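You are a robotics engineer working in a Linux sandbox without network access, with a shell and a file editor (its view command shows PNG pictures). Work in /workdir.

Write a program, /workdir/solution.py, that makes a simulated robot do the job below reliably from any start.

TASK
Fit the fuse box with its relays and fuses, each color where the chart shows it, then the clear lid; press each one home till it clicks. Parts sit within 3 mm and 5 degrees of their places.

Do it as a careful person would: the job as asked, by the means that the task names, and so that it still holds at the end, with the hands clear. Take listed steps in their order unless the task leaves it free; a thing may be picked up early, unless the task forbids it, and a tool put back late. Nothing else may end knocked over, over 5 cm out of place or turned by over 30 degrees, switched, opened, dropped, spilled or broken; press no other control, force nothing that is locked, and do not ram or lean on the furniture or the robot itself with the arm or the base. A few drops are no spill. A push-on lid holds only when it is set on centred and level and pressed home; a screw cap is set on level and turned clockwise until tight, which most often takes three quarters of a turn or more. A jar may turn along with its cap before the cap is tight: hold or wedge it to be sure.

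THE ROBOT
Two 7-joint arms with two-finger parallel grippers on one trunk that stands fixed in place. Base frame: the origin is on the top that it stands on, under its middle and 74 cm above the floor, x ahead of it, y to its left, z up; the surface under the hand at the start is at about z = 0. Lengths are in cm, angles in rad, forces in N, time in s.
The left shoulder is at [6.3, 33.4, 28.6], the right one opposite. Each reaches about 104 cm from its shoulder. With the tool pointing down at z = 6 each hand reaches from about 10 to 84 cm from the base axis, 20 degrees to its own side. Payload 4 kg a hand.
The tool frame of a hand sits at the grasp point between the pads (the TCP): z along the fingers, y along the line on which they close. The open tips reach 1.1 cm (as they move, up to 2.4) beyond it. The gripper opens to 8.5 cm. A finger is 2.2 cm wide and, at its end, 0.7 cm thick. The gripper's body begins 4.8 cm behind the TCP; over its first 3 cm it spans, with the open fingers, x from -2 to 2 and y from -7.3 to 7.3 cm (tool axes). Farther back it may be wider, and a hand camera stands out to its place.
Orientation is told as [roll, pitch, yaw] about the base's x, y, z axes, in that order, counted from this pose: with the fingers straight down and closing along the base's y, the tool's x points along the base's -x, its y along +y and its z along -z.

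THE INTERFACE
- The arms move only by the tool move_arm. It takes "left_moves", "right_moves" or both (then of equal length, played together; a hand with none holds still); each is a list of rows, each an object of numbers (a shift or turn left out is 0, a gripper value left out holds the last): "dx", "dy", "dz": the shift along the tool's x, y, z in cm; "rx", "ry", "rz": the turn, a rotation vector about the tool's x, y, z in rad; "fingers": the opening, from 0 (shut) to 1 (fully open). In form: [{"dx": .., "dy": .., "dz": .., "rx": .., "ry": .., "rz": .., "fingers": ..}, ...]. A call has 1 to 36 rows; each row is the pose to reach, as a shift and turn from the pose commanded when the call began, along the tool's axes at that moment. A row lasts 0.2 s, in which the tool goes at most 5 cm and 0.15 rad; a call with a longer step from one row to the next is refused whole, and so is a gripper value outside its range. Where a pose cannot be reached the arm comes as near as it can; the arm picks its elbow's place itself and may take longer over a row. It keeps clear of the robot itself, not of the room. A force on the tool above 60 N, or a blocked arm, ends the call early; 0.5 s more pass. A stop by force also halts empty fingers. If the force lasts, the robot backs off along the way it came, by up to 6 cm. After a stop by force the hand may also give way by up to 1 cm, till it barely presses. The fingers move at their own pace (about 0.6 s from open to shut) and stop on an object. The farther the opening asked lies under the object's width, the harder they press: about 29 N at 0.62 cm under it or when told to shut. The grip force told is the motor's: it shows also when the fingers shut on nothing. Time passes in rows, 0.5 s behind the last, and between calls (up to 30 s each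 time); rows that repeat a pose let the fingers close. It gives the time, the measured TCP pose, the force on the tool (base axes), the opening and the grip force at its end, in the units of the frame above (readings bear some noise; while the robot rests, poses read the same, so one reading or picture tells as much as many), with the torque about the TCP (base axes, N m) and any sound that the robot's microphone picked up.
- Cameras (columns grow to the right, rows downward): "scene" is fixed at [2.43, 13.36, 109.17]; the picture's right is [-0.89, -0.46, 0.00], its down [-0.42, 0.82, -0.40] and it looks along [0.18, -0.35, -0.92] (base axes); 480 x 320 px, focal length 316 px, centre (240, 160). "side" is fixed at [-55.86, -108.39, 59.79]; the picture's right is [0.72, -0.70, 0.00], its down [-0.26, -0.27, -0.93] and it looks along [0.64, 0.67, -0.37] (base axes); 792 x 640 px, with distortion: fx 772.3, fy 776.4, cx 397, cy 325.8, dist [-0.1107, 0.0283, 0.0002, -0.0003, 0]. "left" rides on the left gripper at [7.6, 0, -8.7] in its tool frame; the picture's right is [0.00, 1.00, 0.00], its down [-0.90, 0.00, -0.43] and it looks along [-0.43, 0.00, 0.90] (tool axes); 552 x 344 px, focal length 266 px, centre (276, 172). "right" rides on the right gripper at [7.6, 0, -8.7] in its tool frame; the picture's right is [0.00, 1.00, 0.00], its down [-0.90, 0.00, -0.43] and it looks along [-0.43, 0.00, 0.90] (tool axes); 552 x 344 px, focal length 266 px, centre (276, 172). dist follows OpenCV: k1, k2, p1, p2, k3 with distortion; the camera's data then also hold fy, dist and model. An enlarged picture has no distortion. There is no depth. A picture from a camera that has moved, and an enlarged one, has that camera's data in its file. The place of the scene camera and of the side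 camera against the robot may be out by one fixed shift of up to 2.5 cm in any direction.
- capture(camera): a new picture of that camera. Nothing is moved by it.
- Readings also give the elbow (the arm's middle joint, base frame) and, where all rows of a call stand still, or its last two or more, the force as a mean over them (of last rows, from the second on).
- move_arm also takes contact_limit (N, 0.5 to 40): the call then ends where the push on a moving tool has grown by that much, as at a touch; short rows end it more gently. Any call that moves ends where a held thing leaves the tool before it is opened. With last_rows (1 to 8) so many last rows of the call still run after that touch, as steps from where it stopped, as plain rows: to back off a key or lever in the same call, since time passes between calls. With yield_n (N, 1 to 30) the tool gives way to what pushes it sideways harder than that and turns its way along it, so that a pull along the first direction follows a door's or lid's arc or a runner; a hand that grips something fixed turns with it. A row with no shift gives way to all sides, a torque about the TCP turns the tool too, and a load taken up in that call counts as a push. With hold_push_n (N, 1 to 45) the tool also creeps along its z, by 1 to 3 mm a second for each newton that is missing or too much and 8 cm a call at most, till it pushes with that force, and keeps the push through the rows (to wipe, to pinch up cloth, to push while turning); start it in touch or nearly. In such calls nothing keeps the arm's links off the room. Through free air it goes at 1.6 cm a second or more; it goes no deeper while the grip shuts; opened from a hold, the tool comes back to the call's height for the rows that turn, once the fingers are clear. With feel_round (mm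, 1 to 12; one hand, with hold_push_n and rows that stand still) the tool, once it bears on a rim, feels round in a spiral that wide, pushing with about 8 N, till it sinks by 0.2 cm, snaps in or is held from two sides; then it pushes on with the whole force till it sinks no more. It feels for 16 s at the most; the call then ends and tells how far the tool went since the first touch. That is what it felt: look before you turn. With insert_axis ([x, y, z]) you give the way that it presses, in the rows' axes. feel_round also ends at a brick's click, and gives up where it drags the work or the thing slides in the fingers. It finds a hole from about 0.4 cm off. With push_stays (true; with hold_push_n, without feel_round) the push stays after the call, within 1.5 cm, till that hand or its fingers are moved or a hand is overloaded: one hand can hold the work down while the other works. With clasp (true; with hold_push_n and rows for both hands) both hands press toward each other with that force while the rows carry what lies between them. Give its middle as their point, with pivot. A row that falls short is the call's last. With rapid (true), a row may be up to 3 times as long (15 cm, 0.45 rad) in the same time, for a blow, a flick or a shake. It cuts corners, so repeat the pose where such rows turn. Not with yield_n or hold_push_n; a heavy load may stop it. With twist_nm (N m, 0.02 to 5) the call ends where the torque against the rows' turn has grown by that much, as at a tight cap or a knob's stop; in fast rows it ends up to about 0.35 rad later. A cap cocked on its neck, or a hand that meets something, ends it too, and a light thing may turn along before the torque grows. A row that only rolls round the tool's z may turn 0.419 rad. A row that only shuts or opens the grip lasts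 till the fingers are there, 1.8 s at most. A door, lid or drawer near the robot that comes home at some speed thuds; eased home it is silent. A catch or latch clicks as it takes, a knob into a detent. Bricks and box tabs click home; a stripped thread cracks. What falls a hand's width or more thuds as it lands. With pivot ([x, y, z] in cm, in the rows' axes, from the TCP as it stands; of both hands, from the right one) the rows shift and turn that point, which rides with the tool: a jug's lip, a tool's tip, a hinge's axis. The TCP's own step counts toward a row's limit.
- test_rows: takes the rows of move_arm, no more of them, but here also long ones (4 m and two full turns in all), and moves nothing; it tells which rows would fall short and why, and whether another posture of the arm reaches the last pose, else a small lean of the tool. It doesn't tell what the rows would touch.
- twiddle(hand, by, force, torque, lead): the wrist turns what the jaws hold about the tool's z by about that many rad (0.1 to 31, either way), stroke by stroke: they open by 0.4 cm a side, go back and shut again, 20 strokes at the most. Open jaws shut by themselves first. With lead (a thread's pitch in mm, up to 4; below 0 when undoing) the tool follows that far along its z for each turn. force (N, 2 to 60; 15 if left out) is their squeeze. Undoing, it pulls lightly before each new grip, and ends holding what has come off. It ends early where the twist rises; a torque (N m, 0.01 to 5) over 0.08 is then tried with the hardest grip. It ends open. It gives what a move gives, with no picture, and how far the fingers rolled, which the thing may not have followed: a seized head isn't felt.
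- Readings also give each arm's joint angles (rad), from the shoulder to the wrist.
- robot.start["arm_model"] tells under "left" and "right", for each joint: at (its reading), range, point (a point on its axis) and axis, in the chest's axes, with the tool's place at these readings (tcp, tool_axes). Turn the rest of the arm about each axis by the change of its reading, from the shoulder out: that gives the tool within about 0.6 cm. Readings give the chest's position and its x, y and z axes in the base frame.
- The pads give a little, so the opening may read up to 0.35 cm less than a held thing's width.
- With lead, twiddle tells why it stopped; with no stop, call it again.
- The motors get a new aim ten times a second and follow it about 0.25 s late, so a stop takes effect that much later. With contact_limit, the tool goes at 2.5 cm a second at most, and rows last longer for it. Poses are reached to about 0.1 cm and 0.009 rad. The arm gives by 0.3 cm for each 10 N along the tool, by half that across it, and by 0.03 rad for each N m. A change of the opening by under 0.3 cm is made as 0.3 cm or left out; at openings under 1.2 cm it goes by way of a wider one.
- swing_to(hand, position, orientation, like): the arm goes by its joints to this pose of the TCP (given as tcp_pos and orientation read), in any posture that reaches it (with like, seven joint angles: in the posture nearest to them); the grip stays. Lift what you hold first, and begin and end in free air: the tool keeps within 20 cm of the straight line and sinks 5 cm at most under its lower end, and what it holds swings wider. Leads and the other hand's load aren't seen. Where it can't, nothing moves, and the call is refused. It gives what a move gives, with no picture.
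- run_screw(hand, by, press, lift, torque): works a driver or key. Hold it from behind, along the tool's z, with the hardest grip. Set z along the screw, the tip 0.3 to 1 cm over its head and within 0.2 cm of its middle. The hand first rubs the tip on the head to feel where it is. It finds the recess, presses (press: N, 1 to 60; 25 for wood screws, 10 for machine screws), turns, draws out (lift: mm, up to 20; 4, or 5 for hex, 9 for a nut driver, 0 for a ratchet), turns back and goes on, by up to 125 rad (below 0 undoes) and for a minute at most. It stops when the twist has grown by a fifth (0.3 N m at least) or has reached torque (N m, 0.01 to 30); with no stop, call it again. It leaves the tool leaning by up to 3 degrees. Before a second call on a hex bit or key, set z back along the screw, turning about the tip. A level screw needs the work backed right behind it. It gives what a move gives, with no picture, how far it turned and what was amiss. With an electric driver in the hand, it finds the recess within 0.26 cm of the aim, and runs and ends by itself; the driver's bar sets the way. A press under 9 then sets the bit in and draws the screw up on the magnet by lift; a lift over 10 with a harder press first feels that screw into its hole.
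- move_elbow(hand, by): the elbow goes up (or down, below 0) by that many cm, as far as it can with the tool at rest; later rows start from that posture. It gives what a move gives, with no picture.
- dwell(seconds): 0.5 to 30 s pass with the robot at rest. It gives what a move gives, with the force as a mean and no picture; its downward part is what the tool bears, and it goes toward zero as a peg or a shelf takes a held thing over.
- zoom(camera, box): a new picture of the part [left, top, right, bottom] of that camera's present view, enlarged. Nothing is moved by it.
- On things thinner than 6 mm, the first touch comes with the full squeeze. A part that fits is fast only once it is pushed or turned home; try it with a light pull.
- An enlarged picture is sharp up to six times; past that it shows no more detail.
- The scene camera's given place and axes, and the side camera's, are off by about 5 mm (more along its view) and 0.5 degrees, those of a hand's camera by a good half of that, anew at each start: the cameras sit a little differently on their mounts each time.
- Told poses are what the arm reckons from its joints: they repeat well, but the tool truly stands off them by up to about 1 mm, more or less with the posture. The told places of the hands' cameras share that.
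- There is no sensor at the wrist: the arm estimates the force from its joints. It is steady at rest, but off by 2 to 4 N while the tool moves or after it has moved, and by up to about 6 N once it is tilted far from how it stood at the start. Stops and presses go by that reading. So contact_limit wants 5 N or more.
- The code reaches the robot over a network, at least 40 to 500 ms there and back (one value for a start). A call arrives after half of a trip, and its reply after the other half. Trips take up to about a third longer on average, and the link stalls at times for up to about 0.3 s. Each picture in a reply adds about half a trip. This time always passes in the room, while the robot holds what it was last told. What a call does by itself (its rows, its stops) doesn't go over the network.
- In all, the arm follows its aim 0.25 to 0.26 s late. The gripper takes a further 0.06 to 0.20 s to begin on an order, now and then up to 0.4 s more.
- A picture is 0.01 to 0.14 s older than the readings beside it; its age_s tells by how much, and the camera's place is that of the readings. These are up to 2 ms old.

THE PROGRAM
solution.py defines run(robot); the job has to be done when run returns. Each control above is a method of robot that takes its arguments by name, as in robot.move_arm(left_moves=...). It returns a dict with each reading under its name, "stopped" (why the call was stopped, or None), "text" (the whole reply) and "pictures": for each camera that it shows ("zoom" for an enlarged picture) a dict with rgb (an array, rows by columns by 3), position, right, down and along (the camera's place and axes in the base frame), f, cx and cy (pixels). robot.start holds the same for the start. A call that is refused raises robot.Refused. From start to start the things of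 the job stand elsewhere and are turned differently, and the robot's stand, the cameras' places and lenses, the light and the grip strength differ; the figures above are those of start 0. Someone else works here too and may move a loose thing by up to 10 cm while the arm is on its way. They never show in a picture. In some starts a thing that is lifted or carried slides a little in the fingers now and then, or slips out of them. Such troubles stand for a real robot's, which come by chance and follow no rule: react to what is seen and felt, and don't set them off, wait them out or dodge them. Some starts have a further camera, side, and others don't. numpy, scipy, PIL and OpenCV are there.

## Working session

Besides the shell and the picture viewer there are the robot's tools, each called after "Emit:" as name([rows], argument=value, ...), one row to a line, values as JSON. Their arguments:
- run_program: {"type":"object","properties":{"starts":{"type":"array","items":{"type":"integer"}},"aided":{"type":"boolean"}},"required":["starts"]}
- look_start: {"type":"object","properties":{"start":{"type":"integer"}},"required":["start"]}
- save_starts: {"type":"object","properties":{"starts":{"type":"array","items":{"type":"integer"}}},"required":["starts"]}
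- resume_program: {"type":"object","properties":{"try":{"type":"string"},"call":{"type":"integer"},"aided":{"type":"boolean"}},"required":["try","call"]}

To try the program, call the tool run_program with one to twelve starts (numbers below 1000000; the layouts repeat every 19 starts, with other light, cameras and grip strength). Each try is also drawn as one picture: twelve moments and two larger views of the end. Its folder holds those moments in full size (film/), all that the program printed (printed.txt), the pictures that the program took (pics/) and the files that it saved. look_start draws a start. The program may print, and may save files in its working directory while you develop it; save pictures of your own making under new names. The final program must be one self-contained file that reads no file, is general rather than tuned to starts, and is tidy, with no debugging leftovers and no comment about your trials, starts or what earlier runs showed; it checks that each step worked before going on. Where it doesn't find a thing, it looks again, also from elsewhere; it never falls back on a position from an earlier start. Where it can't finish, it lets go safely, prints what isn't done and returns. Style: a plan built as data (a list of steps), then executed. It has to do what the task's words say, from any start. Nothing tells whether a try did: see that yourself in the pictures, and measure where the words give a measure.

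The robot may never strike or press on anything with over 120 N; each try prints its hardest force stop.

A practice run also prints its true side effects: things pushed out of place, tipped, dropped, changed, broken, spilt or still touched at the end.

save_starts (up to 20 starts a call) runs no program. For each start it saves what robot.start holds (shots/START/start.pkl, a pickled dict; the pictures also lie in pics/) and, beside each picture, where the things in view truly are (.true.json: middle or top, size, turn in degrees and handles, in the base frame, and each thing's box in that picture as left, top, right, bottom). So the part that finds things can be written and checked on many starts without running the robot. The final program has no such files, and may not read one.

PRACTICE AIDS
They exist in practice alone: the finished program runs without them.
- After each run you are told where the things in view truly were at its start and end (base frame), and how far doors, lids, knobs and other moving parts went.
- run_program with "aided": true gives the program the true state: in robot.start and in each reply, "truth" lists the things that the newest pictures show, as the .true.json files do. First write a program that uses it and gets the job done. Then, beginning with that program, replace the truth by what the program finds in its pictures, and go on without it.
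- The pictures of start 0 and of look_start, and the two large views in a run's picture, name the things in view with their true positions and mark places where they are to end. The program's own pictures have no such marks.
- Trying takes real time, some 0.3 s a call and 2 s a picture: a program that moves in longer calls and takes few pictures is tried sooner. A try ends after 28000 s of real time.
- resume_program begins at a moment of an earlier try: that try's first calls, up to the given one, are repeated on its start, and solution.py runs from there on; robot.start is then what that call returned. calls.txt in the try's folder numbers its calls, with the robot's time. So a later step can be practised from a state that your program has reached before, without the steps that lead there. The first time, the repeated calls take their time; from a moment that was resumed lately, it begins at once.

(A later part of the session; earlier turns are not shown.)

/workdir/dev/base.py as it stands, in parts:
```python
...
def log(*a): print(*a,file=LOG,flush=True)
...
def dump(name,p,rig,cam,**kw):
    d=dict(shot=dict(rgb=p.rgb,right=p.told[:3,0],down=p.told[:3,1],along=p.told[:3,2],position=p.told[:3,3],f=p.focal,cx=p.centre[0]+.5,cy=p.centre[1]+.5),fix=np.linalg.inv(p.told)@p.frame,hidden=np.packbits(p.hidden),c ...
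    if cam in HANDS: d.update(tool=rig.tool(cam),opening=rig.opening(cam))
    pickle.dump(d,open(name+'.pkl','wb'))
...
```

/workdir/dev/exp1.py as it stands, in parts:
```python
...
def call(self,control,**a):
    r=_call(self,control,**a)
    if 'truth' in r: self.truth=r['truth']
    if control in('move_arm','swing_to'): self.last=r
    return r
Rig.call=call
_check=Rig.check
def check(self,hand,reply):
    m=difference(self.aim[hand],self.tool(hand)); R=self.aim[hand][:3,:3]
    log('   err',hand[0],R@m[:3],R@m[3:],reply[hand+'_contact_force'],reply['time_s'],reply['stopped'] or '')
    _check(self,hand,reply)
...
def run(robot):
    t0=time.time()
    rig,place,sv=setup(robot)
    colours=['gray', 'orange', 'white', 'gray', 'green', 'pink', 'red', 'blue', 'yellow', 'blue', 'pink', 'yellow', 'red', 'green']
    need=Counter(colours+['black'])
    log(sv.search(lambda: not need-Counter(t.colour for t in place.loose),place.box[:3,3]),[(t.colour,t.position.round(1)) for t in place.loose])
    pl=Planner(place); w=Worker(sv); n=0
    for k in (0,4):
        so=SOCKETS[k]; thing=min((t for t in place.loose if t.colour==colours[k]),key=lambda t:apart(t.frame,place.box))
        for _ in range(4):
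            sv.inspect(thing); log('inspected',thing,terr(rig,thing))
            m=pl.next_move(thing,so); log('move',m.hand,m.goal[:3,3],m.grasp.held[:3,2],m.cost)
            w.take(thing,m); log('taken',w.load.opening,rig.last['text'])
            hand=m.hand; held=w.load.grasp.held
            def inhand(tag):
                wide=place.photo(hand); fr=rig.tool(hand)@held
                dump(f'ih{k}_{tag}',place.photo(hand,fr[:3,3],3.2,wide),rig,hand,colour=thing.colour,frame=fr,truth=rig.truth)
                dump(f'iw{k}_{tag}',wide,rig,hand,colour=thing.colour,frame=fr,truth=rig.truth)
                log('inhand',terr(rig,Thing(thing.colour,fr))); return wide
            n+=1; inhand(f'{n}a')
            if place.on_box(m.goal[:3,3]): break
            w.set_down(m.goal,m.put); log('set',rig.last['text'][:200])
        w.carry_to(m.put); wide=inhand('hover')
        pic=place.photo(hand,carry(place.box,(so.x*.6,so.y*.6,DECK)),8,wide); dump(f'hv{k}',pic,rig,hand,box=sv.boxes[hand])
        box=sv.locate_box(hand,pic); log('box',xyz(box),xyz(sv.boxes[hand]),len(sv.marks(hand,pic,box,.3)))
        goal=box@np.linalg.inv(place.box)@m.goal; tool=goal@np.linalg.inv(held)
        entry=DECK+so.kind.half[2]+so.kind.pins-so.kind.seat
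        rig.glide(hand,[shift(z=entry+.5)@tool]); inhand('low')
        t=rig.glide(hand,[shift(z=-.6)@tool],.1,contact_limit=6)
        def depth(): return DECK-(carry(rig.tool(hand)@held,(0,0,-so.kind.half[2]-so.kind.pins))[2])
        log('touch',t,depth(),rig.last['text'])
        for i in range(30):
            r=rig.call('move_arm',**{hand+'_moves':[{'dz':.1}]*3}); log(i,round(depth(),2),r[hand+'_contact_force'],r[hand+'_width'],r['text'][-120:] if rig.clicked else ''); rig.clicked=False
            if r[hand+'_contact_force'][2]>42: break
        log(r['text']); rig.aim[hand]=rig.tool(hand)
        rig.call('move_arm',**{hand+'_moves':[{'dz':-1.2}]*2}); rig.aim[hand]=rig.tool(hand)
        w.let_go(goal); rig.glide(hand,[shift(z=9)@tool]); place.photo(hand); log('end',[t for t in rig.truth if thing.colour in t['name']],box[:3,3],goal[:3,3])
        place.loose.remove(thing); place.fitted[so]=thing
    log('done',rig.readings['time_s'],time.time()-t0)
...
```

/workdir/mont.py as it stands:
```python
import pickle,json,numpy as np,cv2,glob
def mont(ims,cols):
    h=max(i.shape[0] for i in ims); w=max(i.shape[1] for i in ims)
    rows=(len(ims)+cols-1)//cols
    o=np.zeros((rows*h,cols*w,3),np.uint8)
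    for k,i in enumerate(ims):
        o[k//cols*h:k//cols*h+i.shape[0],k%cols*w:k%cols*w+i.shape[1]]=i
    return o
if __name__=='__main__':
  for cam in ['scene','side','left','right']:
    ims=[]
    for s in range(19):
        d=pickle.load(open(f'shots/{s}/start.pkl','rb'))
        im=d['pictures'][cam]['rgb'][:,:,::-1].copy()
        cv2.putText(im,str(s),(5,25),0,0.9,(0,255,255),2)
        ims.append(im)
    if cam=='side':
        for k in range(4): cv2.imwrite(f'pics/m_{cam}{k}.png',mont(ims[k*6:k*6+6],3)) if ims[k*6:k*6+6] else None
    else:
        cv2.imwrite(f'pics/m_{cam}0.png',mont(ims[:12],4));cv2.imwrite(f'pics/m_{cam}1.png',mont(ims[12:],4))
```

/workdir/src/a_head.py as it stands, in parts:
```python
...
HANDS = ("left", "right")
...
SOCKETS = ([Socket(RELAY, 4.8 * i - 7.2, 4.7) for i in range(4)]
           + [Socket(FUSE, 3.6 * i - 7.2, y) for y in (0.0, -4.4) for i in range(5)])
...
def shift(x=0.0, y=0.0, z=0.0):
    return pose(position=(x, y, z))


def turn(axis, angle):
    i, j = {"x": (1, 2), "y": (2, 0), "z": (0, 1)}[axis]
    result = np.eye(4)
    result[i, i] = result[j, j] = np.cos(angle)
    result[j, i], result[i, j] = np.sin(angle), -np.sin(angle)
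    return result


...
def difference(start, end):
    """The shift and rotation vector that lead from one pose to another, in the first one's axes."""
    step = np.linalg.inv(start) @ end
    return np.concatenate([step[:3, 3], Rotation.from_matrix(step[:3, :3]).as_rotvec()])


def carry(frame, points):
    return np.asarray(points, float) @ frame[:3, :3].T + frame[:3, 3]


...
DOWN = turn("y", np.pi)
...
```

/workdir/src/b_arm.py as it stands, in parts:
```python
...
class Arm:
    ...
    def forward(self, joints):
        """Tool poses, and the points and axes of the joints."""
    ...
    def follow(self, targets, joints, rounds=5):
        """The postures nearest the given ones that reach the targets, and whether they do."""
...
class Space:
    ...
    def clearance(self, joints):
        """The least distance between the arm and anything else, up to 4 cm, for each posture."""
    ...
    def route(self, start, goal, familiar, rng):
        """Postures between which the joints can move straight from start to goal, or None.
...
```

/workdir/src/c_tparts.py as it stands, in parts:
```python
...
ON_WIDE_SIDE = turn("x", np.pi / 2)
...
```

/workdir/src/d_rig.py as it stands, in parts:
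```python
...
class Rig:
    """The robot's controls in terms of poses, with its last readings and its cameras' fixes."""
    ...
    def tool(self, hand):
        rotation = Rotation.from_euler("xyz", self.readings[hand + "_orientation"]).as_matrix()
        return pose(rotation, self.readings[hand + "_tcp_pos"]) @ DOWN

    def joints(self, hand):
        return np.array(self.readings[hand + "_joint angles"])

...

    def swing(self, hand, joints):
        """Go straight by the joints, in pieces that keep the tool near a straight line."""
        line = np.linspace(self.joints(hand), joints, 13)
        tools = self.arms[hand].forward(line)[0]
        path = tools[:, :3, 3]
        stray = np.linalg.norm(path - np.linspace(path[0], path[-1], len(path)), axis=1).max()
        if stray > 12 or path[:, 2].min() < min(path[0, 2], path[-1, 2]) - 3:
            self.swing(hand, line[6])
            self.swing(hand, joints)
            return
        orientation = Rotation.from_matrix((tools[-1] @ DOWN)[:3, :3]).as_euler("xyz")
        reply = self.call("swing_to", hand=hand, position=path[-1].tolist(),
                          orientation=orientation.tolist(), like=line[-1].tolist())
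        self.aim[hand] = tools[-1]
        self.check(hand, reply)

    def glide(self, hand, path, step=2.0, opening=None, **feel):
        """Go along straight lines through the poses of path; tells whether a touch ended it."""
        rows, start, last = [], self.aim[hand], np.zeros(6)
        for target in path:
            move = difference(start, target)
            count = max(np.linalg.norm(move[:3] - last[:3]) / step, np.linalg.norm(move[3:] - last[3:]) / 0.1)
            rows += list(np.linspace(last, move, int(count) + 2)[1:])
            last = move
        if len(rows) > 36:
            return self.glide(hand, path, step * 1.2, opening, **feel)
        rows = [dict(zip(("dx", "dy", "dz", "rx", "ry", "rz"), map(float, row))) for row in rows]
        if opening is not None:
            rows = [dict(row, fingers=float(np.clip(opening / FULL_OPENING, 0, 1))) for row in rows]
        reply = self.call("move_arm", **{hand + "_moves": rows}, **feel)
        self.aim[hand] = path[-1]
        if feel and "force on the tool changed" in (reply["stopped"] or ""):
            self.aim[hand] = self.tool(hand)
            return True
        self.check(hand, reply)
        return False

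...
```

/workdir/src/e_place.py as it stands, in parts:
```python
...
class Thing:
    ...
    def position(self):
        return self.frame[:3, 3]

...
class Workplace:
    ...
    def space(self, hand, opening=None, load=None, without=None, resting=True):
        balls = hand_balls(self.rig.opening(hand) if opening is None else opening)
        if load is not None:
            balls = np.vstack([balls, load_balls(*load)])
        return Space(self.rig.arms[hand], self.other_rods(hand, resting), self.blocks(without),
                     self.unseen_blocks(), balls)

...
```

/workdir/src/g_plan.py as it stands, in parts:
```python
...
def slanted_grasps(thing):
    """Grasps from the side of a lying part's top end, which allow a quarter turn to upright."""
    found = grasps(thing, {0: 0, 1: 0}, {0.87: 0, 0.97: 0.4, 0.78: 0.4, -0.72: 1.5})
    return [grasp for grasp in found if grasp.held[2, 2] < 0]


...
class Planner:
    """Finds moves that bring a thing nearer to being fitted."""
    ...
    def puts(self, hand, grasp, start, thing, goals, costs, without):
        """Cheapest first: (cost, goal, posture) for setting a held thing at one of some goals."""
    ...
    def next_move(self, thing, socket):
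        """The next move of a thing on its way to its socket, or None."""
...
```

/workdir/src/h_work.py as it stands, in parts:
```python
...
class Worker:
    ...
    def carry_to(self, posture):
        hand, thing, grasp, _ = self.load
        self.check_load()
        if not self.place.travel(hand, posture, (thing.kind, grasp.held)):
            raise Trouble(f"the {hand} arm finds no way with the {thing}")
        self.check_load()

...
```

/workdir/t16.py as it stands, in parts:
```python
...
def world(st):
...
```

```bash
cd /workdir && cat >> dev/base.py <<'EOF'

import sys, types
CALLS=[0]
def register():
    m=types.ModuleType(__name__); m.__dict__.update(globals()); sys.modules[__name__]=m
def checkpoint(rig,obj):
    r,rig.robot=rig.robot,None; rd=rig.readings; rig.readings={k:v for k,v in rd.items() if k not in('pictures','truth')}
    last=rig.__dict__.pop('last',None)
    pickle.dump((CALLS[0],obj),open(f'state{CALLS[0]:04d}.pkl','wb')); rig.robot,rig.readings=r,rd
    log('checkpoint',CALLS[0])
def restore(f):
    register(); CALLS[0],obj=pickle.load(open(f,'rb')); return obj
_call0=Rig.call
def call0(self,control,**a):
    try: r=_call0(self,control,**a)
    except Trouble as e:
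        log('REFUSED',e,a); raise
    CALLS[0]+=1
    if 'truth' in r: self.truth=r['truth']
    if control in('move_arm','swing_to'): self.last=r
    return r
Rig.call=call0
EOF
cat > dev/p1.py <<'EOF'
def run(robot):
    import os
    log(os.getcwd(), os.path.exists('/workdir/shots/1/start.pkl'), list(robot.start))
    st=pickle.load(open('/workdir/shots/1/start.pkl','rb')) if 'arm_model' not in robot.start else robot.start
    log('ok')
EOF
./mk dev/base.py dev/p1.py
cat > t22.py <<'EOF'
from t16 import *
rig,place,things,sc=world(1); place.loose=things
rig.readings=dict(rig.readings)
for h in HANDS: rig.readings[h+'_joint angles']=place.rest[h]
rig.readings['left_joint angles']=j0=np.array([-0.307, 0.873, -0.648, 2.046, -0.154, 0.986, 2.424])
t=[t for t in things if t.colour=='gray' and t.position[0]>5][0]
t.frame=shift(18,12,1.2)@turn('z',np.radians(121))@ON_WIDE_SIDE
pl=Planner(place); m=pl.next_move(t,SOCKETS[0]); print(m)
sp=place.space(m.hand,m.grasp.width,(t.kind,m.grasp.held),t)
r=place.route('left',j0,m.put,sp); print(r)
for a,b in zip(np.vstack([j0,r]),r):
    T,P,_=rig.arms['left'].forward(np.linspace(a,b,7)); print(T[:,:3,3],P[:,3],P[:,5],sp.clearance(np.linspace(a,b,7)))
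EOF
python t22.py
```

```text
Move(cost=np.float64(3.4322260890057157), hand='left', grasp=Grasp(tool=array([[-0.485, -0.515, -0.707, 19.329],
       [-0.291,  0.857, -0.425, 12.799],
       [ 0.825,  0.   , -0.565,  2.425],
       [ 0.   ,  0.   ,  0.   ,  1.   ]]), held=array([[ 0.   ,  0.825, -0.565, -0.133],
       [ 1.   ,  0.   , -0.   ,  0.   ],
       [-0.   , -0.565, -0.825,  1.971],
       [ 0.   ,  0.   ,  0.   ,  1.   ]]), width=3.0, opening=np.float64(4.2), cost=0.4), take=array([-0.292,  0.945, -0.567,  1.984, -0.204,  1.064,  2.522]), goal=array([[-1.   , -0.   ,  0.   , 24.   ],
       [ 0.   , -1.   ,  0.   , 15.   ],
       [ 0.   ,  0.   ,  1.   ,  2.325],
       [ 0.   ,  0.   ,  0.   ,  1.   ]]), put=array([1.155, 0.633, 0.001, 1.824, 0.243, 1.253, 0.273]))
[[1.155 0.633 0.001 1.824 0.243 1.253 0.273]]
[[24.048 15.63   9.988]
 [22.691 15.82   8.551]
 [22.237 15.95   7.823]
 [22.513 15.598  7.854]
 [23.184 14.465  8.669]
 [23.825 12.421 10.264]
 [24.     9.536 12.612]] [[36.287 43.328 55.913]
 [36.805 35.611 57.129]
 [35.41  28.273 58.299]
 [32.325 21.775 59.423]
 [27.879 16.489 60.5  ]
 [22.475 12.676 61.528]
 [16.561 10.475 62.508]] [[44.456 27.668 29.9  ]
 [44.089 20.848 30.34 ]
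 [42.487 14.07  31.154]
 [39.633  7.551 32.35 ]
 [35.544  1.532 33.925]
 [30.292 -3.724 35.865]
 [24.02  -7.953 38.148]] [4.    4.    3.922 3.618 4.    4.    4.   ]
```

Emit:
resume_program(try="008_start1", call=97)

```text
start 1: the program ran to its end; ended at 199 s after 0 calls; force stops 0; side effects: relay is still touched; picture: runs/009_start1/film.png
truly, at the start (base frame, cm): green fuse middle [24.0, -48.6, 0.7], turned -20.0 degrees; pink fuse middle [2.3, -21.5, 0.7], turned -64.0 degrees; red fuse middle [28.9, -27.5, 0.7], turned 75.0 degrees; blue fuse middle [40.5, -47.6, 0.7], turned 118.0 degrees; yellow fuse middle [14.8, -20.4, 0.7], turned -116.0 degrees; blue fuse middle [32.8, -34.9, 0.7], turned 170.0 degrees; pink fuse middle [19.6, -36.4, 0.7], turned 43.0 degrees; yellow fuse middle [34.7, -10.6, 0.7], turned 177.0 degrees; red fuse middle [20.9, -41.7, 0.7], turned -61.0 degrees; green fuse middle [31.1, -54.9, 0.7], turned 69.0 degrees; gray relay middle [2.3, 17.6, 1.2], turned 20.0 degrees; orange relay middle [12.1, -15.2, 1.2], turned -30.0 degrees; white relay middle [17.0, 21.9, 1.2], turned 124.0 degrees; gray relay middle [7.1, 8.0, 1.2], turned -105.0 degrees; clear lid middle [39.6, 17.2, 2.9], turned -95.0 degrees; fuse chart middle [48.2, -17.8, 13.3], turned -93.0 degrees
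truly, at the end (base frame, cm): green fuse middle [24.0, -48.6, 0.7], turned -20.0 degrees; pink fuse middle [2.3, -21.5, 0.7], turned -64.0 degrees; red fuse middle [28.9, -27.5, 0.7], turned 75.0 degrees; blue fuse middle [40.5, -47.6, 0.7], turned 118.0 degrees; yellow fuse middle [14.8, -20.4, 0.7], turned -116.0 degrees; blue fuse middle [32.8, -34.9, 0.7], turned 170.0 degrees; pink fuse middle [19.6, -36.4, 0.7], turned 43.0 degrees; yellow fuse middle [34.7, -10.6, 0.7], turned 177.0 degrees; red fuse middle [20.9, -41.7, 0.7], turned -61.0 degrees; green fuse middle [31.1, -54.9, 0.7], turned 69.0 degrees; gray relay middle [2.3, 17.6, 1.2], turned 20.0 degrees; orange relay middle [12.1, -15.2, 1.2], turned -30.0 degrees; white relay middle [17.0, 21.9, 1.2], turned 124.0 degrees; gray relay middle [22.5, 14.6, 8.6], turned 121.0 degrees; clear lid middle [39.6, 17.2, 2.9], turned -95.0 degrees; fuse chart middle [48.2, -17.8, 13.3], turned -93.0 degrees
```

```bash
cd /workdir && cat runs/009_start1/log.txt; cat runs/009_start1/printed.txt
```

```text
/workdir/runs/009_start1 True ['stopped', 'text', 'time_s', 'left_tcp_pos', 'left_orientation', 'left_contact_force', 'left_ft_torque', 'left_width', 'left_grasp_force', 'left_joint angles', 'left_elbow', 'right_tcp_pos', 'right_orientation', 'right_contact_force', 'right_ft_torque', 'right_width', 'right_grasp_force', 'right_joint angles', 'right_elbow', "left joints allow a turn about the tool's z of", 'chest position', 'chest axes', 'pictures', 'arm_model']
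ok
```

```bash
cd /workdir && cat > t22.py <<'EOF'
from t16 import *
rig,place,things,sc=world(1); place.loose=things
rig.readings=dict(rig.readings)
for h in HANDS: rig.readings[h+'_joint angles']=place.rest[h]
rig.readings['left_joint angles']=j0=np.array([-0.307, 0.873, -0.648, 2.046, -0.154, 0.986, 2.424])
t=[t for t in things if t.colour=='gray' and t.position[0]>5][0]
t.frame=shift(18,12,1.2)@turn('z',np.radians(121))@ON_WIDE_SIDE
pl=Planner(place)
g=[g for g in slanted_grasps(t) if abs(g.held[0,2]+.645)<.01][0]
goals=np.array([shift(12,15,2.325)@turn('z',y) for y in np.arange(0,6.2,np.pi/6)])
sp=place.space('left',g.width,(t.kind,g.held),t); out=[]
for c,goal,put in pl.puts('left',g,j0,t,goals,np.zeros(12),t):
    r=place.route('left',j0,put,sp); print(round(c,2),put,sp.clearance(put),None if r is None else len(r))
    T,P,_=rig.arms['left'].forward(put); print('    ',T[0,:3,3],P[0,3],P[0,5]); out.append(put)
pickle.dump(out,open('dev/puts.pkl','wb'))
EOF
python t22.py
```

```text
1.04 [ 0.824  0.645  0.001  1.927 -0.202  1.254 -0.168] [4.] 1
     [17.352 11.91  12.073] [23.586 14.821 62.201] [34.646  1.952 35.73 ]
1.17 [ 0.508  0.575  0.001  2.107 -0.355  1.121 -0.241] [4.] 1
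     [18.179 15.    12.073] [26.244 22.361 63.896] [38.137 15.024 35.729]
1.49 [ 1.029  0.672  0.74   2.126 -0.606  1.325  0.162] [4.] 1
     [18.179 15.    12.073] [20.286 10.666 61.253] [38.131 15.021 35.733]
1.62 [ 0.378  0.769 -0.672  1.909  0.126  1.236 -0.606] [4.] 1
     [17.352 11.91  12.073] [33.185 22.946 59.083] [34.651  1.95  35.725]
1.69 [ 1.286  0.73   0.687  1.945 -0.471  1.394  0.231] [4.] 1
     [17.352 11.91  12.073] [14.642  5.988 59.66 ] [34.64   1.952 35.734]
1.7 [ 0.006  0.714 -0.72   2.088  0.007  1.041 -0.728] [4.] 1
     [18.179 15.    12.073] [33.245 33.556 60.647] [38.143 15.023 35.723]
2.66 [ 1.29   0.931  1.238  2.134 -0.75   1.606  0.496] [4.] 1
     [18.179 15.    12.073] [16.39   0.498 53.209] [38.128 15.017 35.736]
3.0 [ 0.15   1.023 -1.146  1.901  0.431  1.344 -1.018] [4.] 1
     [17.352 11.91  12.073] [41.353 28.603 50.988] [34.654  1.944 35.72 ]
3.07 [-0.226  0.988 -1.188  2.081  0.371  1.115 -1.209] [4.] 1
     [18.179 15.    12.073] [39.712 41.737 52.22 ] [38.149 15.018 35.719]
4.9 [ 1.542  0.969  1.185  1.954 -0.66   1.624  0.578] [4.] 2
     [17.352 11.91  12.073] [ 7.961 -1.96  51.919] [34.635  1.95  35.737]
```

```bash
cd /workdir && cat > dev/p1.py <<'EOF'
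def run(robot):
    rig=Rig(robot); j0=rig.joints('left')
    for put in pickle.load(open('/workdir/dev/puts.pkl','rb'))[:7]:
        try:
            rig.swing('left',put); log('ok',put,rig.joints('left'),rig.readings['time_s'])
            rig.swing('left',j0); log('back',rig.joints('left'))
        except Trouble as e: log('no',put,e)
EOF
./mk dev/base.py dev/p1.py
```

```text
(no output)
```

Emit:
resume_program(try="008_start1", call=97)

```text
start 1: the program ran to its end; ended at 220 s after 8 calls; force stops 0; side effects: relay is still touched; picture: runs/010_start1/film.png
truly, at the start (base frame, cm): green fuse middle [24.0, -48.6, 0.7], turned -20.0 degrees; pink fuse middle [2.3, -21.5, 0.7], turned -64.0 degrees; red fuse middle [28.9, -27.5, 0.7], turned 75.0 degrees; blue fuse middle [40.5, -47.6, 0.7], turned 118.0 degrees; yellow fuse middle [14.8, -20.4, 0.7], turned -116.0 degrees; blue fuse middle [32.8, -34.9, 0.7], turned 170.0 degrees; pink fuse middle [19.6, -36.4, 0.7], turned 43.0 degrees; yellow fuse middle [34.7, -10.6, 0.7], turned 177.0 degrees; red fuse middle [20.9, -41.7, 0.7], turned -61.0 degrees; green fuse middle [31.1, -54.9, 0.7], turned 69.0 degrees; gray relay middle [2.3, 17.6, 1.2], turned 20.0 degrees; orange relay middle [12.1, -15.2, 1.2], turned -30.0 degrees; white relay middle [17.0, 21.9, 1.2], turned 124.0 degrees; gray relay middle [7.1, 8.0, 1.2], turned -105.0 degrees; clear lid middle [39.6, 17.2, 2.9], turned -95.0 degrees; fuse chart middle [48.2, -17.8, 13.3], turned -93.0 degrees
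truly, at the end (base frame, cm): green fuse middle [24.0, -48.6, 0.7], turned -20.0 degrees; pink fuse middle [2.3, -21.5, 0.7], turned -64.0 degrees; red fuse middle [28.9, -27.5, 0.7], turned 75.0 degrees; blue fuse middle [40.5, -47.6, 0.7], turned 118.0 degrees; yellow fuse middle [14.8, -20.4, 0.7], turned -116.0 degrees; blue fuse middle [32.8, -34.9, 0.7], turned 170.0 degrees; pink fuse middle [19.6, -36.4, 0.7], turned 43.0 degrees; yellow fuse middle [34.7, -10.6, 0.7], turned 177.0 degrees; red fuse middle [20.9, -41.7, 0.7], turned -61.0 degrees; green fuse middle [31.1, -54.9, 0.7], turned 69.0 degrees; gray relay middle [2.3, 17.6, 1.2], turned 20.0 degrees; orange relay middle [12.1, -15.2, 1.2], turned -30.0 degrees; white relay middle [17.0, 21.9, 1.2], turned 124.0 degrees; gray relay middle [22.4, 14.6, 8.7], turned 121.0 degrees; clear lid middle [39.6, 17.2, 2.9], turned -95.0 degrees; fuse chart middle [48.2, -17.8, 13.3], turned -93.0 degrees
```

```bash
cd /workdir && cat runs/010_start1/log.txt | cut -c1-400
```

```text
REFUSED swing_to was refused: it found no way there; nothing moved {'hand': 'left', 'position': [17.356279439750544, 11.90335877165625, 12.072664381207076], 'orientation': [-6.244123440524163e-09, -0.7007963257473134, 2.61759388456794], 'like': [0.8239332663774327, 0.6451207298017344, 0.0008350147138406485, 1.9268727543702278, -0.20170181626184683, 1.2542677645224536, -0.1677255867718693]}
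no [ 0.824  0.645  0.001  1.927 -0.202  1.254 -0.168] swing_to was refused: it found no way there; nothing moved
REFUSED swing_to was refused: it found no way there; nothing moved {'hand': 'left', 'position': [18.185398316256972, 14.992730001330022, 12.07266445073111], 'orientation': [-1.0852313714337924e-08, -0.7007963238836835, 3.1411926645628117], 'like': [0.5082459972810943, 0.5747513026176303, 0.0010689833700472276, 2.1069418556818458, -0.35543614834057224, 1.1212901326727867, -0.24115228375144857]}
no [ 0.508  0.575  0.001  2.107 -0.355  1.121 -0.241] swing_to was refused: it found no way there; nothing moved
REFUSED swing_to was refused: it found no way there; nothing moved {'hand': 'left', 'position': [18.18539790471872, 14.99272903530778, 12.072664375431792], 'orientation': [1.5507981565576756e-09, -0.7007963315639308, 3.141192672768525], 'like': [1.0289704576729761, 0.6716051163092709, 0.7401141012496759, 2.126222367171174, -0.6064263087822179, 1.325159352011029, 0.16156586360061473]}
no [ 1.029  0.672  0.74   2.126 -0.606  1.325  0.162] swing_to was refused: it found no way there; nothing moved
ok [ 0.378  0.769 -0.672  1.909  0.126  1.236 -0.606] [ 0.389  0.761 -0.651  1.913  0.113  1.23  -0.586] 209.3
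back [-0.311  0.871 -0.649  2.049 -0.155  0.983  2.426]
REFUSED swing_to was refused: it found no way there; nothing moved {'hand': 'left', 'position': [17.356278832595926, 11.903358099629525, 12.072664257476987], 'orientation': [5.579056772120339e-09, -0.7007963290659066, 2.6175938934128387], 'like': [1.2857543927529314, 0.7302398415048333, 0.6870201455543054, 1.9450621386495073, -0.47120507091557223, 1.3938795908345845, 0.2310652593721276]}
no [ 1.286  0.73   0.687  1.945 -0.471  1.394  0.231] swing_to was refused: it found no way there; nothing moved
REFUSED swing_to was refused: it found no way there; nothing moved {'hand': 'left', 'position': [18.185398738600227, 14.992730834498353, 12.072664059658276], 'orientation': [-1.8958050462813958e-08, -0.7007963191753748, 3.141192653354083], 'like': [0.005967351246033754, 0.7143531208082586, -0.7198740880343769, 2.0883950229604586, 0.0073257789769004935, 1.0406914437875794, -0.7277993021013734]}
no [ 0.006  0.714 -0.72   2.088  0.007  1.041 -0.728] swing_to was refused: it found no way there; nothing moved
REFUSED swing_to was refused: it found no way there; nothing moved {'hand': 'left', 'position': [18.185397789112, 14.992728158374621, 12.072663837284978], 'orientation': [1.171478336559062e-08, -0.700796330307065, 3.1411926794997496], 'like': [1.2903085608599107, 0.9313956957109063, 1.238294738632099, 2.1343706566111673, -0.7498233813121964, 1.6057486585954763, 0.49553558699995803]}
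no [ 1.29   0.931  1.238  2.134 -0.75   1.606  0.496] swing_to was refused: it found no way there; nothing moved
```

```bash
cd /workdir && cat > t23.py <<'EOF'
from t16 import *
rig,place,things,sc=world(1); place.loose=things
j0=np.array([-0.307, 0.873, -0.648, 2.046, -0.154, 0.986, 2.424])
for put in pickle.load(open('dev/puts.pkl','rb'))[:7]:
    line=np.linspace(j0,put,13); T,P,_=rig.arms['left'].forward(line); p=T[:,:3,3]
    cam=np.array([carry(t,(8.4,0,-10)) for t in T])
    print(put,'zmin',p[:,2].min().round(1),'stray',np.linalg.norm(p-np.linspace(p[0],p[-1],13),axis=1).max().round(1),'cam',cam[:,2].min().round(1),'rmin',np.linalg.norm(p[:,:2],axis=1).min().round(1), 'turn',np.linalg.norm(difference(T[0],T[-1])[3:]).round(2))
    print('    ',p[:,2].round(1))
print(rig.arms['left'].low,rig.arms['left'].high)
EOF
python t23.py
```

```text
[ 0.824  0.645  0.001  1.927 -0.202  1.254 -0.168] zmin 9.3 stray 1.7 cam 13.5 rmin 21.0 turn 2.41
     [10.   9.7  9.5  9.3  9.3  9.4  9.5  9.8 10.1 10.5 10.9 11.5 12.1]
[ 0.508  0.575  0.001  2.107 -0.355  1.121 -0.241] zmin 9.7 stray 1.5 cam 13.7 rmin 23.6 turn 2.77
     [10.   9.8  9.7  9.7  9.8  9.9 10.  10.3 10.5 10.8 11.2 11.6 12.1]
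[ 1.029  0.672  0.74   2.126 -0.606  1.325  0.162] zmin 8.6 stray 4.6 cam 12.0 rmin 23.6 turn 2.77
     [10.   9.3  8.9  8.6  8.6  8.6  8.8  9.2  9.6 10.1 10.6 11.3 12.1]
[ 0.378  0.769 -0.672  1.909  0.126  1.236 -0.606] zmin 10.0 stray 0.6 cam 14.1 rmin 21.0 turn 2.41
     [10.  10.1 10.2 10.4 10.5 10.7 10.8 11.  11.2 11.4 11.6 11.8 12.1]
[ 1.286  0.73   0.687  1.945 -0.471  1.394  0.231] zmin 7.9 stray 4.5 cam 11.7 rmin 21.0 turn 2.41
     [10.   9.2  8.5  8.1  7.9  7.9  8.1  8.4  8.8  9.4 10.2 11.1 12.1]
[ 0.006  0.714 -0.72   2.088  0.007  1.041 -0.728] zmin 10.0 stray 0.4 cam 14.1 rmin 23.6 turn 2.77
     [10.  10.2 10.4 10.6 10.7 10.9 11.1 11.3 11.4 11.6 11.8 11.9 12.1]
[ 1.29   0.931  1.238  2.134 -0.75   1.606  0.496] zmin 8.2 stray 7.9 cam 10.0 rmin 23.6 turn 2.77
     [10.   9.   8.5  8.2  8.3  8.5  8.7  9.1  9.5  9.9 10.5 11.2 12.1]
[-3.054 -2.199 -3.054  0.035 -3.054 -2.042 -3.054] [3.054 2.199 3.054 2.531 3.054 2.042 3.054]
```

```bash
cd /workdir && cat > dev/p1.py <<'EOF'
def run(robot):
    rig=Rig(robot); j0=rig.joints('left'); arm=rig.arms['left']
    P=pickle.load(open('/workdir/dev/puts.pkl','rb'))[:7]
    def up(j,h): return arm.follow(shift(z=h)@arm.forward(j)[0],j,8)[0][0]
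    def attempt(name,way):
        res=[]
        for j in way:
            try: rig.swing('left',j); res.append('ok')
            except Trouble as e: res.append('NO'); break
        log(name,res,rig.tool('left')[:3,3],rig.readings['time_s'])
        if res[0]=='ok':
            for j in (up(rig.joints('left'),8),up(j0,8),j0):
                try: rig.swing('left',j)
                except Trouble as e: log('   back failed',j)
    for i in (0,5):
        attempt(f'{i} half',[(j0+P[i])/2,P[i]])
    attempt('0 quarter',[.75*j0+.25*P[0]])
    attempt('0 up3',[up(j0,3),up(P[0],3),P[0]])
    attempt('6 up3',[up(j0,3),up(P[6],3),P[6]])
    attempt('6 up8',[up(j0,8),up(P[6],8),P[6]])
EOF
./mk dev/base.py dev/p1.py
```

```text
(no output)
```

Emit:
resume_program(try="008_start1", call=97)

```text
start 1: the program ran to its end; ended at 263 s after 29 calls; force stops 0; side effects: relay is still touched; picture: runs/011_start1/film.png
truly, at the start (base frame, cm): green fuse middle [24.0, -48.6, 0.7], turned -20.0 degrees; pink fuse middle [2.3, -21.5, 0.7], turned -64.0 degrees; red fuse middle [28.9, -27.5, 0.7], turned 75.0 degrees; blue fuse middle [40.5, -47.6, 0.7], turned 118.0 degrees; yellow fuse middle [14.8, -20.4, 0.7], turned -116.0 degrees; blue fuse middle [32.8, -34.9, 0.7], turned 170.0 degrees; pink fuse middle [19.6, -36.4, 0.7], turned 43.0 degrees; yellow fuse middle [34.7, -10.6, 0.7], turned 177.0 degrees; red fuse middle [20.9, -41.7, 0.7], turned -61.0 degrees; green fuse middle [31.1, -54.9, 0.7], turned 69.0 degrees; gray relay middle [2.3, 17.6, 1.2], turned 20.0 degrees; orange relay middle [12.1, -15.2, 1.2], turned -30.0 degrees; white relay middle [17.0, 21.9, 1.2], turned 124.0 degrees; gray relay middle [7.1, 8.0, 1.2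], turned -105.0 degrees; clear lid middle [39.6, 17.2, 2.9], turned -95.0 degrees; fuse chart middle [48.2, -17.8, 13.3], turned -93.0 degrees
truly, at the end (base frame, cm): green fuse middle [24.0, -48.6, 0.7], turned -20.0 degrees; pink fuse middle [2.3, -21.5, 0.7], turned -64.0 degrees; red fuse middle [28.9, -27.5, 0.7], turned 75.0 degrees; blue fuse middle [40.5, -47.6, 0.7], turned 118.0 degrees; yellow fuse middle [14.8, -20.4, 0.7], turned -116.0 degrees; blue fuse middle [32.8, -34.9, 0.7], turned 170.0 degrees; pink fuse middle [19.6, -36.4, 0.7], turned 43.0 degrees; yellow fuse middle [34.7, -10.6, 0.7], turned 177.0 degrees; red fuse middle [20.9, -41.7, 0.7], turned -61.0 degrees; green fuse middle [31.1, -54.9, 0.7], turned 69.0 degrees; gray relay middle [2.3, 17.6, 1.2], turned 20.0 degrees; orange relay middle [12.1, -15.2, 1.2], turned -30.0 degrees; white relay middle [17.0, 21.9, 1.2], turned 124.0 degrees; gray relay middle [22.5, 14.6, 8.6], turned 121.0 degrees; clear lid middle [39.6, 17.2, 2.9], turned -95.0 degrees; fuse chart middle [48.2, -17.8, 13.3], turned -93.0 degrees
```

```bash
cd /workdir && grep -v REFUSED runs/011_start1/log.txt | cut -c1-400
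```

```text
0 half ['ok', 'ok'] [17.34 11.91 12.05] 208.3
5 half ['ok', 'ok'] [18.26 14.97 12.1 ] 231.4
   back failed [-0.367  0.688 -0.731  2.008 -0.229  1.19   2.381]
   back failed [-0.307  0.873 -0.648  2.046 -0.154  0.986  2.424]
0 quarter ['ok'] [21.76 15.13  9.38] 241.1
0 up3 ['ok', 'NO'] [24.06 15.64 12.98] 247.6
6 up3 ['ok', 'NO'] [24.06 15.62 13.03] 252.6
6 up8 ['ok', 'NO'] [24.09 15.67 17.94] 258.3
```

```bash
cd /workdir && python - <<'EOF'
import re
s=open('src/d_rig.py').read()
a=s.index('    def swing('); b=s.index('    def glide(')
s=s[:a]+'''    def swing(self, hand, joints):
        """Go straight by the joints, in pieces that keep the tool near a straight line and are not refused."""
        line = np.linspace(self.joints(hand), joints, 13)
        tools = self.arms[hand].forward(line)[0]
        path, reply = tools[:, :3, 3], None
        stray = np.linalg.norm(path - np.linspace(path[0], path[-1], len(path)), axis=1).max()
        if stray < 12 and path[:, 2].min() > min(path[0, 2], path[-1, 2]) - 3:
            orientation = Rotation.from_matrix((tools[-1] @ DOWN)[:3, :3]).as_euler("xyz")
            with suppress(Trouble):
                reply = self.call("swing_to", hand=hand, position=path[-1].tolist(),
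                                  orientation=orientation.tolist(), like=line[-1].tolist())
        if reply:
            self.aim[hand] = tools[-1]
            self.check(hand, reply)
        elif np.abs(line[-1] - line[0]).max() < 0.3:
            self.glide(hand, tools[4::4])
        else:
            self.swing(hand, line[6])
            self.swing(hand, joints)

'''+s[b:]
open('src/d_rig.py','w').write(s)
s=open('dev/exp1.py').read()
s=s[s.index('_check=Rig.check'):]
s=s.replace("t0=time.time()\n","t0=time.time(); register()\n")
s=s.replace("log('taken',w.load.opening,rig.last['text'])","log('taken',w.load.opening)")
s=s.replace("log('set',rig.last['text'][:200])","log('set'); checkpoint(rig,w)")
s=s.replace("w.carry_to(m.put); wide=inhand('hover')","w.carry_to(m.put); checkpoint(rig,(w,m,so)); wide=inhand('hover')")
s=s.replace("log('touch',t,depth(),rig.last['text'])","log('touch',t,depth(),rig.last['stopped'],rig.last[hand+'_contact_force'])")
s=s.replace("r['text'][-120:] if rig.clicked else ''","[l for l in r['text'].splitlines() if 'click' in l],[k for k in r if 'sound' in k] if rig.clicked else ''")
s=s.replace("log(r['text']); rig.aim","rig.aim")
open('dev/exp1.py','w').write(s)
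EOF
./mk dev/base.py dev/exp1.py
```

```text
(no output)
```

Emit:
run_program(starts=[1], aided=true)

```text
start 1: the program ran to its end; ended at 413 s after 240 calls; force stops 0; side effects: none; picture: runs/012_start1/film.png
truly, at the start (base frame, cm): green fuse middle [24.0, -48.6, 0.7], turned -20.0 degrees; pink fuse middle [2.3, -21.5, 0.7], turned -64.0 degrees; red fuse middle [28.9, -27.5, 0.7], turned 75.0 degrees; blue fuse middle [40.5, -47.6, 0.7], turned 118.0 degrees; yellow fuse middle [14.8, -20.4, 0.7], turned -116.0 degrees; blue fuse middle [32.8, -34.9, 0.7], turned 170.0 degrees; pink fuse middle [19.6, -36.4, 0.7], turned 43.0 degrees; yellow fuse middle [34.7, -10.6, 0.7], turned 177.0 degrees; red fuse middle [20.9, -41.7, 0.7], turned -61.0 degrees; green fuse middle [31.1, -54.9, 0.7], turned 69.0 degrees; gray relay middle [2.3, 17.6, 1.2], turned 20.0 degrees; orange relay middle [12.1, -15.2, 1.2], turned -30.0 degrees; white relay middle [17.0, 21.9, 1.2], turned 124.0 degrees; gray relay middle [7.1, 8.0, 1.2], turned -105.0 degrees; clear lid middle [39.6, 17.2, 2.9], turned -95.0 degrees; fuse chart middle [48.2, -17.8, 13.3], turned -93.0 degrees
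truly, at the end (base frame, cm):
```

```bash
cd /workdir; grep -v "^   err" runs/012_start1/log.txt | cut -c1-220 | tail -n +10
```

```text
  note 10 new [('green', 30.4, -55.5, 0.8)] gone []  []
True [('red', array([ 29. , -28.8,   0.8])), ('pink', array([  2. , -22.1,   0.8])), ('yellow', array([ 14.4, -21.2,   0.8])), ('yellow', array([ 34.2, -12.3,   0.8])), ('orange', array([ 11.5, -16.4,   1.4])), ('gray', 
inspected gray relay (array([-0.014, -0.116,  0.   ]), array([ 0. , -0.5, -0. ]), 90)
move right [18.  12.   1.2] [-0.  1.  0.] 5.98687585556462
taken 3.6
inhand (array([-0.07 , -0.176, -0.04 ]), array([ 0. , -0.2, -0. ]), 90)
set
checkpoint 84
inspected gray relay (array([-0.147, -0.094,  0.   ]), array([-0.,  0., -0.]), 90)
move left [12.    15.     2.325] [-0.645  0.    -0.764] 5.508112534583229
  note 19 new [('red', -10.6, 23.6, 0.8), ('blue', -10.3, 15.9, 0.8), ('blue', -10.5, 29.9, 0.8)] gone [] BAD ['red fuse', 'blue fuse', 'blue fuse']
taken 2.99
inhand (array([-0.003, -0.015,  0.021]), array([0.1, 0.4, 0.1]), 90)
REFUSED swing_to was refused: it found no way there; nothing moved {'hand': 'left', 'position': [17.351523260542294, 11.910296604951375, 12.07266265292472], 'orientation': [-2.220446049250313e-16, -0.7007963267948971, 2.
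set
checkpoint 105
inspected gray relay (array([-0.104,  0.044,  0.   ]), array([ 0.,  0., -0.]), 0)
move right [28.428 -0.89   5.275] [ 0.  0. -1.] 2.936170192341574
taken 2.99
inhand (array([ 0.091, -0.096,  0.1  ]), array([-1.1, -0.1,  0.7]), 1)
checkpoint 122
inhand (array([ 0.071,  0.006, -0.01 ]), array([ 0. , -0.1,  0.9]), 0)
box [ 23.75  -8.09 -89.89] [ 23.74  -8.1  -89.91] 10
inhand (array([ 0.141, -0.014, -0.03 ]), array([ 0. , -0.1,  0.9]), 0)
touch True 0.2598000276077417 stopped in row 12 (right hand): the force on the tool changed by as much as was asked; the commanded pose now lies on the row's line, as far along as the tool got [0.9, 0.7, 1.9]
0 0.26 [2.8, 0.7, 2.7] 2.99 [] 
1 0.26 [3.0, 0.2, 5.1] 2.99 [] 
2 0.26 [2.6, -0.3, 7.5] 2.99 [] 
3 0.28 [2.4, -0.5, 9.3] 2.99 [] 
4 0.32 [2.6, -0.5, 10.9] 2.99 [] 
5 0.4 [2.3, -0.7, 11.6] 2.99 [] 
6 0.45 [2.7, -1.2, 13.1] 2.99 [] 
7 0.46 [1.4, -0.2, 13.5] 2.99 [] 
8 0.5 [1.2, -0.3, 15.3] 2.99 [] 
9 0.55 [0.9, -0.7, 17.3] 2.99 [] 
10 0.57 [0.8, -0.9, 18.0] 2.99 [] 
11 0.79 [0.5, -0.3, 14.0] 2.99 [] 
12 0.91 [0.8, -0.4, 14.4] 2.99 [] 
13 0.94 [0.5, -0.8, 17.0] 2.99 [] 
14 0.94 [0.5, -0.8, 17.1] 2.99 [] 
15 0.95 [0.3, -1.2, 19.6] 2.99 [] 
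16 0.95 [0.0, -1.7, 22.0] 2.99 [] 
17 0.99 [-0.2, -2.3, 24.0] 2.99 [] 
18 1.02 [-0.3, -2.7, 25.9] 2.99 [] 
19 1.03 [0.0, -3.0, 28.2] 2.99 [] 
20 1.07 [-0.3, -3.5, 30.1] 2.99 [] 
21 1.09 [-0.4, -3.5, 30.3] 2.99 [] 
22 1.2 [0.3, -3.7, 30.3] 2.99 [] 
23 1.34 [0.3, -3.8, 30.0] 2.99 [] 
24 1.38 [0.2, -3.7, 30.2] 2.99 [] 
25 1.53 [0.5, -3.3, 30.1] 2.99 [] 
26 1.61 [0.5, -3.4, 30.2] 2.99 [] 
27 1.77 [0.8, -2.5, 30.2] 2.99 [] 
28 1.77 [0.6, -2.8, 31.1] 2.99 [] 
29 1.77 [0.4, -3.2, 33.3] 2.99 [] 
end [{'name': 'gray relay', 'centre': [2.3, 17.6, 1.2], 'size': [3.0, 2.4, 3.6], 'yaw': 20.0, 'tilt': 90, 'foot_top_z': [0.0, 2.4]}, {'name': 'gray relay', 'centre': [28.5, -0.8, 4.8], 'size': [3.0, 2.4, 3.6], 'yaw': -90
inspected green fuse (array([-0.038, -0.065,  0.   ]), array([ -0. , 179.4,   0. ]), 90)
move right [18.   12.    1.45] [-0.565  0.    -0.825] 3.899858238614625
taken 1.69
inhand (array([-0.078, -0.073,  0.01 ]), array([  -0.1, -179.3,    0. ]), 90)
set
checkpoint 184
  note 24 new [('gray', 38.0, 28.0, 1.4)] gone [('blue', -10.3, 15.9, 0.8)] BAD ['gray relay']
inspected green fuse (array([-0.021, -0.096, -0.05 ]), array([  -0.7, -180. ,   -0. ]), 180)
move right [23.728 -0.898  4.25 ] [ 0.  0. -1.] 1.3524566765069599
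taken 1.69
inhand (array([-0.001, -0.064,  0.04 ]), array([  0. , 179.9,  -0. ]), 180)
checkpoint 198
inhand (array([-0.001, -0.02 ,  0.04 ]), array([   0.5, -180. ,   -0.4]), 180)
box [ 23.75  -8.09 -89.87] [ 23.74  -8.1  -89.91] 12
inhand (array([0.009, 0.09 , 0.05 ]), array([  0.4, 180. ,   0.4]), 180)
touch True 0.10017909134876835 stopped in row 9 (right hand): the force on the tool changed by as much as was asked; the commanded pose now lies on the row's line, as far along as the tool got [0.9, -0.1, 2.2]
0 0.11 [1.3, -0.1, 4.7] 1.69 [] 
1 0.3 [0.3, 2.2, 3.6] 1.69 [] 
2 0.4 [2.1, 1.3, 3.1] 1.69 [] 
3 0.44 [1.7, 2.5, 3.7] 1.69 [] 
4 0.53 [1.8, 2.4, 3.7] 1.69 [] 
5 0.68 [2.1, 2.9, 3.4] 1.69 [] 
6 0.7 [1.9, 2.8, 4.1] 1.69 [] 
7 0.88 [2.7, 3.7, 1.9] 1.69 [] 
8 0.91 [2.7, 3.5, 2.7] 1.69 [] 
9 1.04 [3.1, 2.9, 2.2] 1.69 [] 
10 1.15 [3.2, 2.2, 2.4] 1.69 [] 
11 1.15 [3.0, 1.9, 3.5] 1.69 [] 
12 1.15 [2.8, 1.5, 5.9] 1.69 [] 
13 1.15 [2.6, 1.1, 8.7] 1.69 [] 
14 1.15 [2.4, 0.6, 11.1] 1.69 [] 
15 1.15 [2.2, 0.1, 13.7] 1.69 [] 
16 1.16 [2.1, -0.2, 16.3] 1.69 [] 
17 1.16 [1.9, -0.7, 18.8] 1.69 [] 
18 1.16 [1.6, -1.5, 21.6] 1.69 [] 
19 1.16 [1.4, -2.1, 24.2] 1.69 [] 
20 1.16 [1.2, -2.6, 26.8] 1.69 [] 
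21 1.17 [0.9, -3.2, 29.3] 1.69 [] 
22 1.2 [0.4, -3.4, 31.2] 1.69 [] 
23 1.33 [-0.3, -3.4, 31.9] 1.69 [] 
24 1.35 [-0.4, -3.5, 32.0] 1.69 [] 
25 1.6 [1.2, -2.3, 28.9] 1.73 [] 
26 1.6 [0.6, -3.1, 32.4] 1.73 [] 
27 1.6 [0.5, -3.5, 35.1] 1.73 [] 
28 1.6 [0.4, -4.2, 37.7] 1.73 [] 
29 1.6 [0.1, -4.6, 40.0] 1.73 [] 
end [] [23.751 -8.093  0.   ] [23.734 -0.893  4.25 ]
done 412.4 254.48902249336243
```

```bash
cd /workdir && ls runs/012_start1 runs/012_start1/pics | tr '\n' ' '; grep -n "zoom\|capture" runs/012_start1/calls.txt | tail -22 | tr '\n' ';'
```

```text
runs/012_start1: calls.txt film film.png hv0.pkl hv4.pkl ih0_1a.pkl ih0_2a.pkl ih0_3a.pkl ih0_hover.pkl ih0_low.pkl ih4_4a.pkl ih4_5a.pkl ih4_hover.pkl ih4_low.pkl iw0_1a.pkl iw0_2a.pkl iw0_3a.pkl iw0_hover.pkl iw0_low.pkl iw4_4a.pkl iw4_5a.pkl iw4_hover.pkl iw4_low.pkl log.txt note019.pkl note024.pkl pics printed.txt solution.py state0084.pkl state0105.pkl state0122.pkl state0184.pkl state0198.pkl  runs/012_start1/pics: 000_left.json 000_left.png 000_right.json 000_right.png 000_scene.json 000_scene.png 000_side.json 000_side.png 008_scene.json 008_scene.png 013_left.json 013_left.png 014_zoom.json 014_zoom.png 018_left.json 018_left.png 019_zoom.json 019_zoom.png 022_left.json 022_left.png 023_zoom.json 023_zoom.png 025_left.json 025_left.png 027_left.json 027_left.png 039_right.json 039_right.png 040_zoom.json 040_zoom.png 043_right.json 043_right.png 044_zoom.json 044_zoom.png 047_right.json 047_right.png 048_zoom.json 048_zoom.png 050_right.json 050_right.png 052_right.json 052_right.png 055_right.json 055_right.png 057_right.json 057_right.png 059_right.json 059_right.png 062_scene.json 062_scene.png 063_zoom.json 063_zoom.png 064_scene.json 064_scene.png 065_zoom.json 065_zoom.png 066_zoom.json 066_zoom.png 067_zoom.json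 067_zoom.png 068_zoom.json 068_zoom.png 069_zoom.json 069_zoom.png 070_zoom.json 070_zoom.png 071_zoom.json 071_zoom.png 072_zoom.json 072_zoom.png 073_zoom.json 073_zoom.png 074_zoom.json 074_zoom.png 075_zoom.json 075_zoom.png 076_zoom.json 076_zoom.png 077_zoom.json 077_zoom.png 078_zoom.json 078_zoom.png 079_zoom.json 079_zoom.png 083_right.json 083_right.png 084_zoom.json 084_zoom.png 089_right.json 089_right.png 090_zoom.json 090_zoom.png 096_right.json 096_right.png 097_zoom.json 097_zoom.png 106_right.json 106_right.png 107_zoom.json 107_zoom.png 114_left.json 114_left.png 115_zoom.json 115_zoom.png 120_left.json 120_left.png 121_zoom.json 121_zoom.png 132_left.json 132_left.png 133_zoom.json 133_zoom.png 141_right.json 141_right.png 142_zoom.json 142_zoom.png 147_right.json 147_right.png 148_zoom.json 148_zoom.png 151_right.json 151_right.png 152_zoom.json 152_zoom.png 153_zoom.json 153_zoom.png 155_right.json 155_right.png 156_zoom.json 156_zoom.png 194_right.json 194_right.png 196_right.json 196_right.png 197_zoom.json 197_zoom.png 200_right.json 200_right.png 201_zoom.json 201_zoom.png 207_right.json 207_right.png 208_zoom.json 208_zoom.png 219_right.json 219_right.png 220_zoom.json 220_zoom.png 223_right.json 223_right.png 224_zoom.json 224_zoom.png 229_right.json 229_right.png 230_zoom.json 230_zoom.png 233_right.json 233_right.png 234_zoom.json 234_zoom.png 235_zoom.json 235_zoom.png 237_right.json 237_right.png 238_zoom.json 238_zoom.png 275_right.json 275_right.png 125:125 263.4 s zoom;127:127 265.6 s capture;128:128 265.8 s zoom;163:163 309.6 s capture;165:165 315.4 s capture;166:166 315.7 s zoom;169:169 320.9 s capture;170:170 321.1 s zoom;175:175 327.4 s capture;176:176 327.6 s zoom;186:186 351.5 s capture;187:187 351.9 s zoom;190:190 356.2 s capture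;191:191 356.5 s zoom;196:196 363.1 s capture;197:197 363.3 s zoom;199:199 366.2 s capture;200:200 366.4 s zoom;201:201 366.7 s zoom;203:203 368.7 s capture;204:204 368.9 s zoom;239:239 412.5 s capture;
```

```bash
cd /workdir && cat m.py | head -20; P=runs/012_start1/pics; python m.py pics/a.png 3 0.8 $P/197_zoom.png $P/201_zoom.png $P/208_zoom.png $P/220_zoom.png $P/224_zoom.png $P/230_zoom.png $P/234_zoom.png $P/235_zoom.png $P/238_zoom.png $P/152_zoom.png $P/153_zoom.png $P/275_right.png
```

```text
#!/usr/bin/env python3
"montage: m.py out cols scale files..."
import sys,cv2,numpy as np,os
from mont import mont
out,cols,sc=sys.argv[1],int(sys.argv[2]),float(sys.argv[3])
ims=[]
if os.path.exists(out): os.remove(out)
for f in filter(os.path.exists,sys.argv[4:]):
    i=cv2.imread(f); i=cv2.resize(i,None,fx=sc,fy=sc,interpolation=cv2.INTER_AREA if sc<1 else cv2.INTER_CUBIC)
    cv2.putText(i,os.path.basename(f)[:-4],(3,14),0,0.45,(0,255,255),1); ims.append(i)
cv2.imwrite(out,mont(ims,cols))
```

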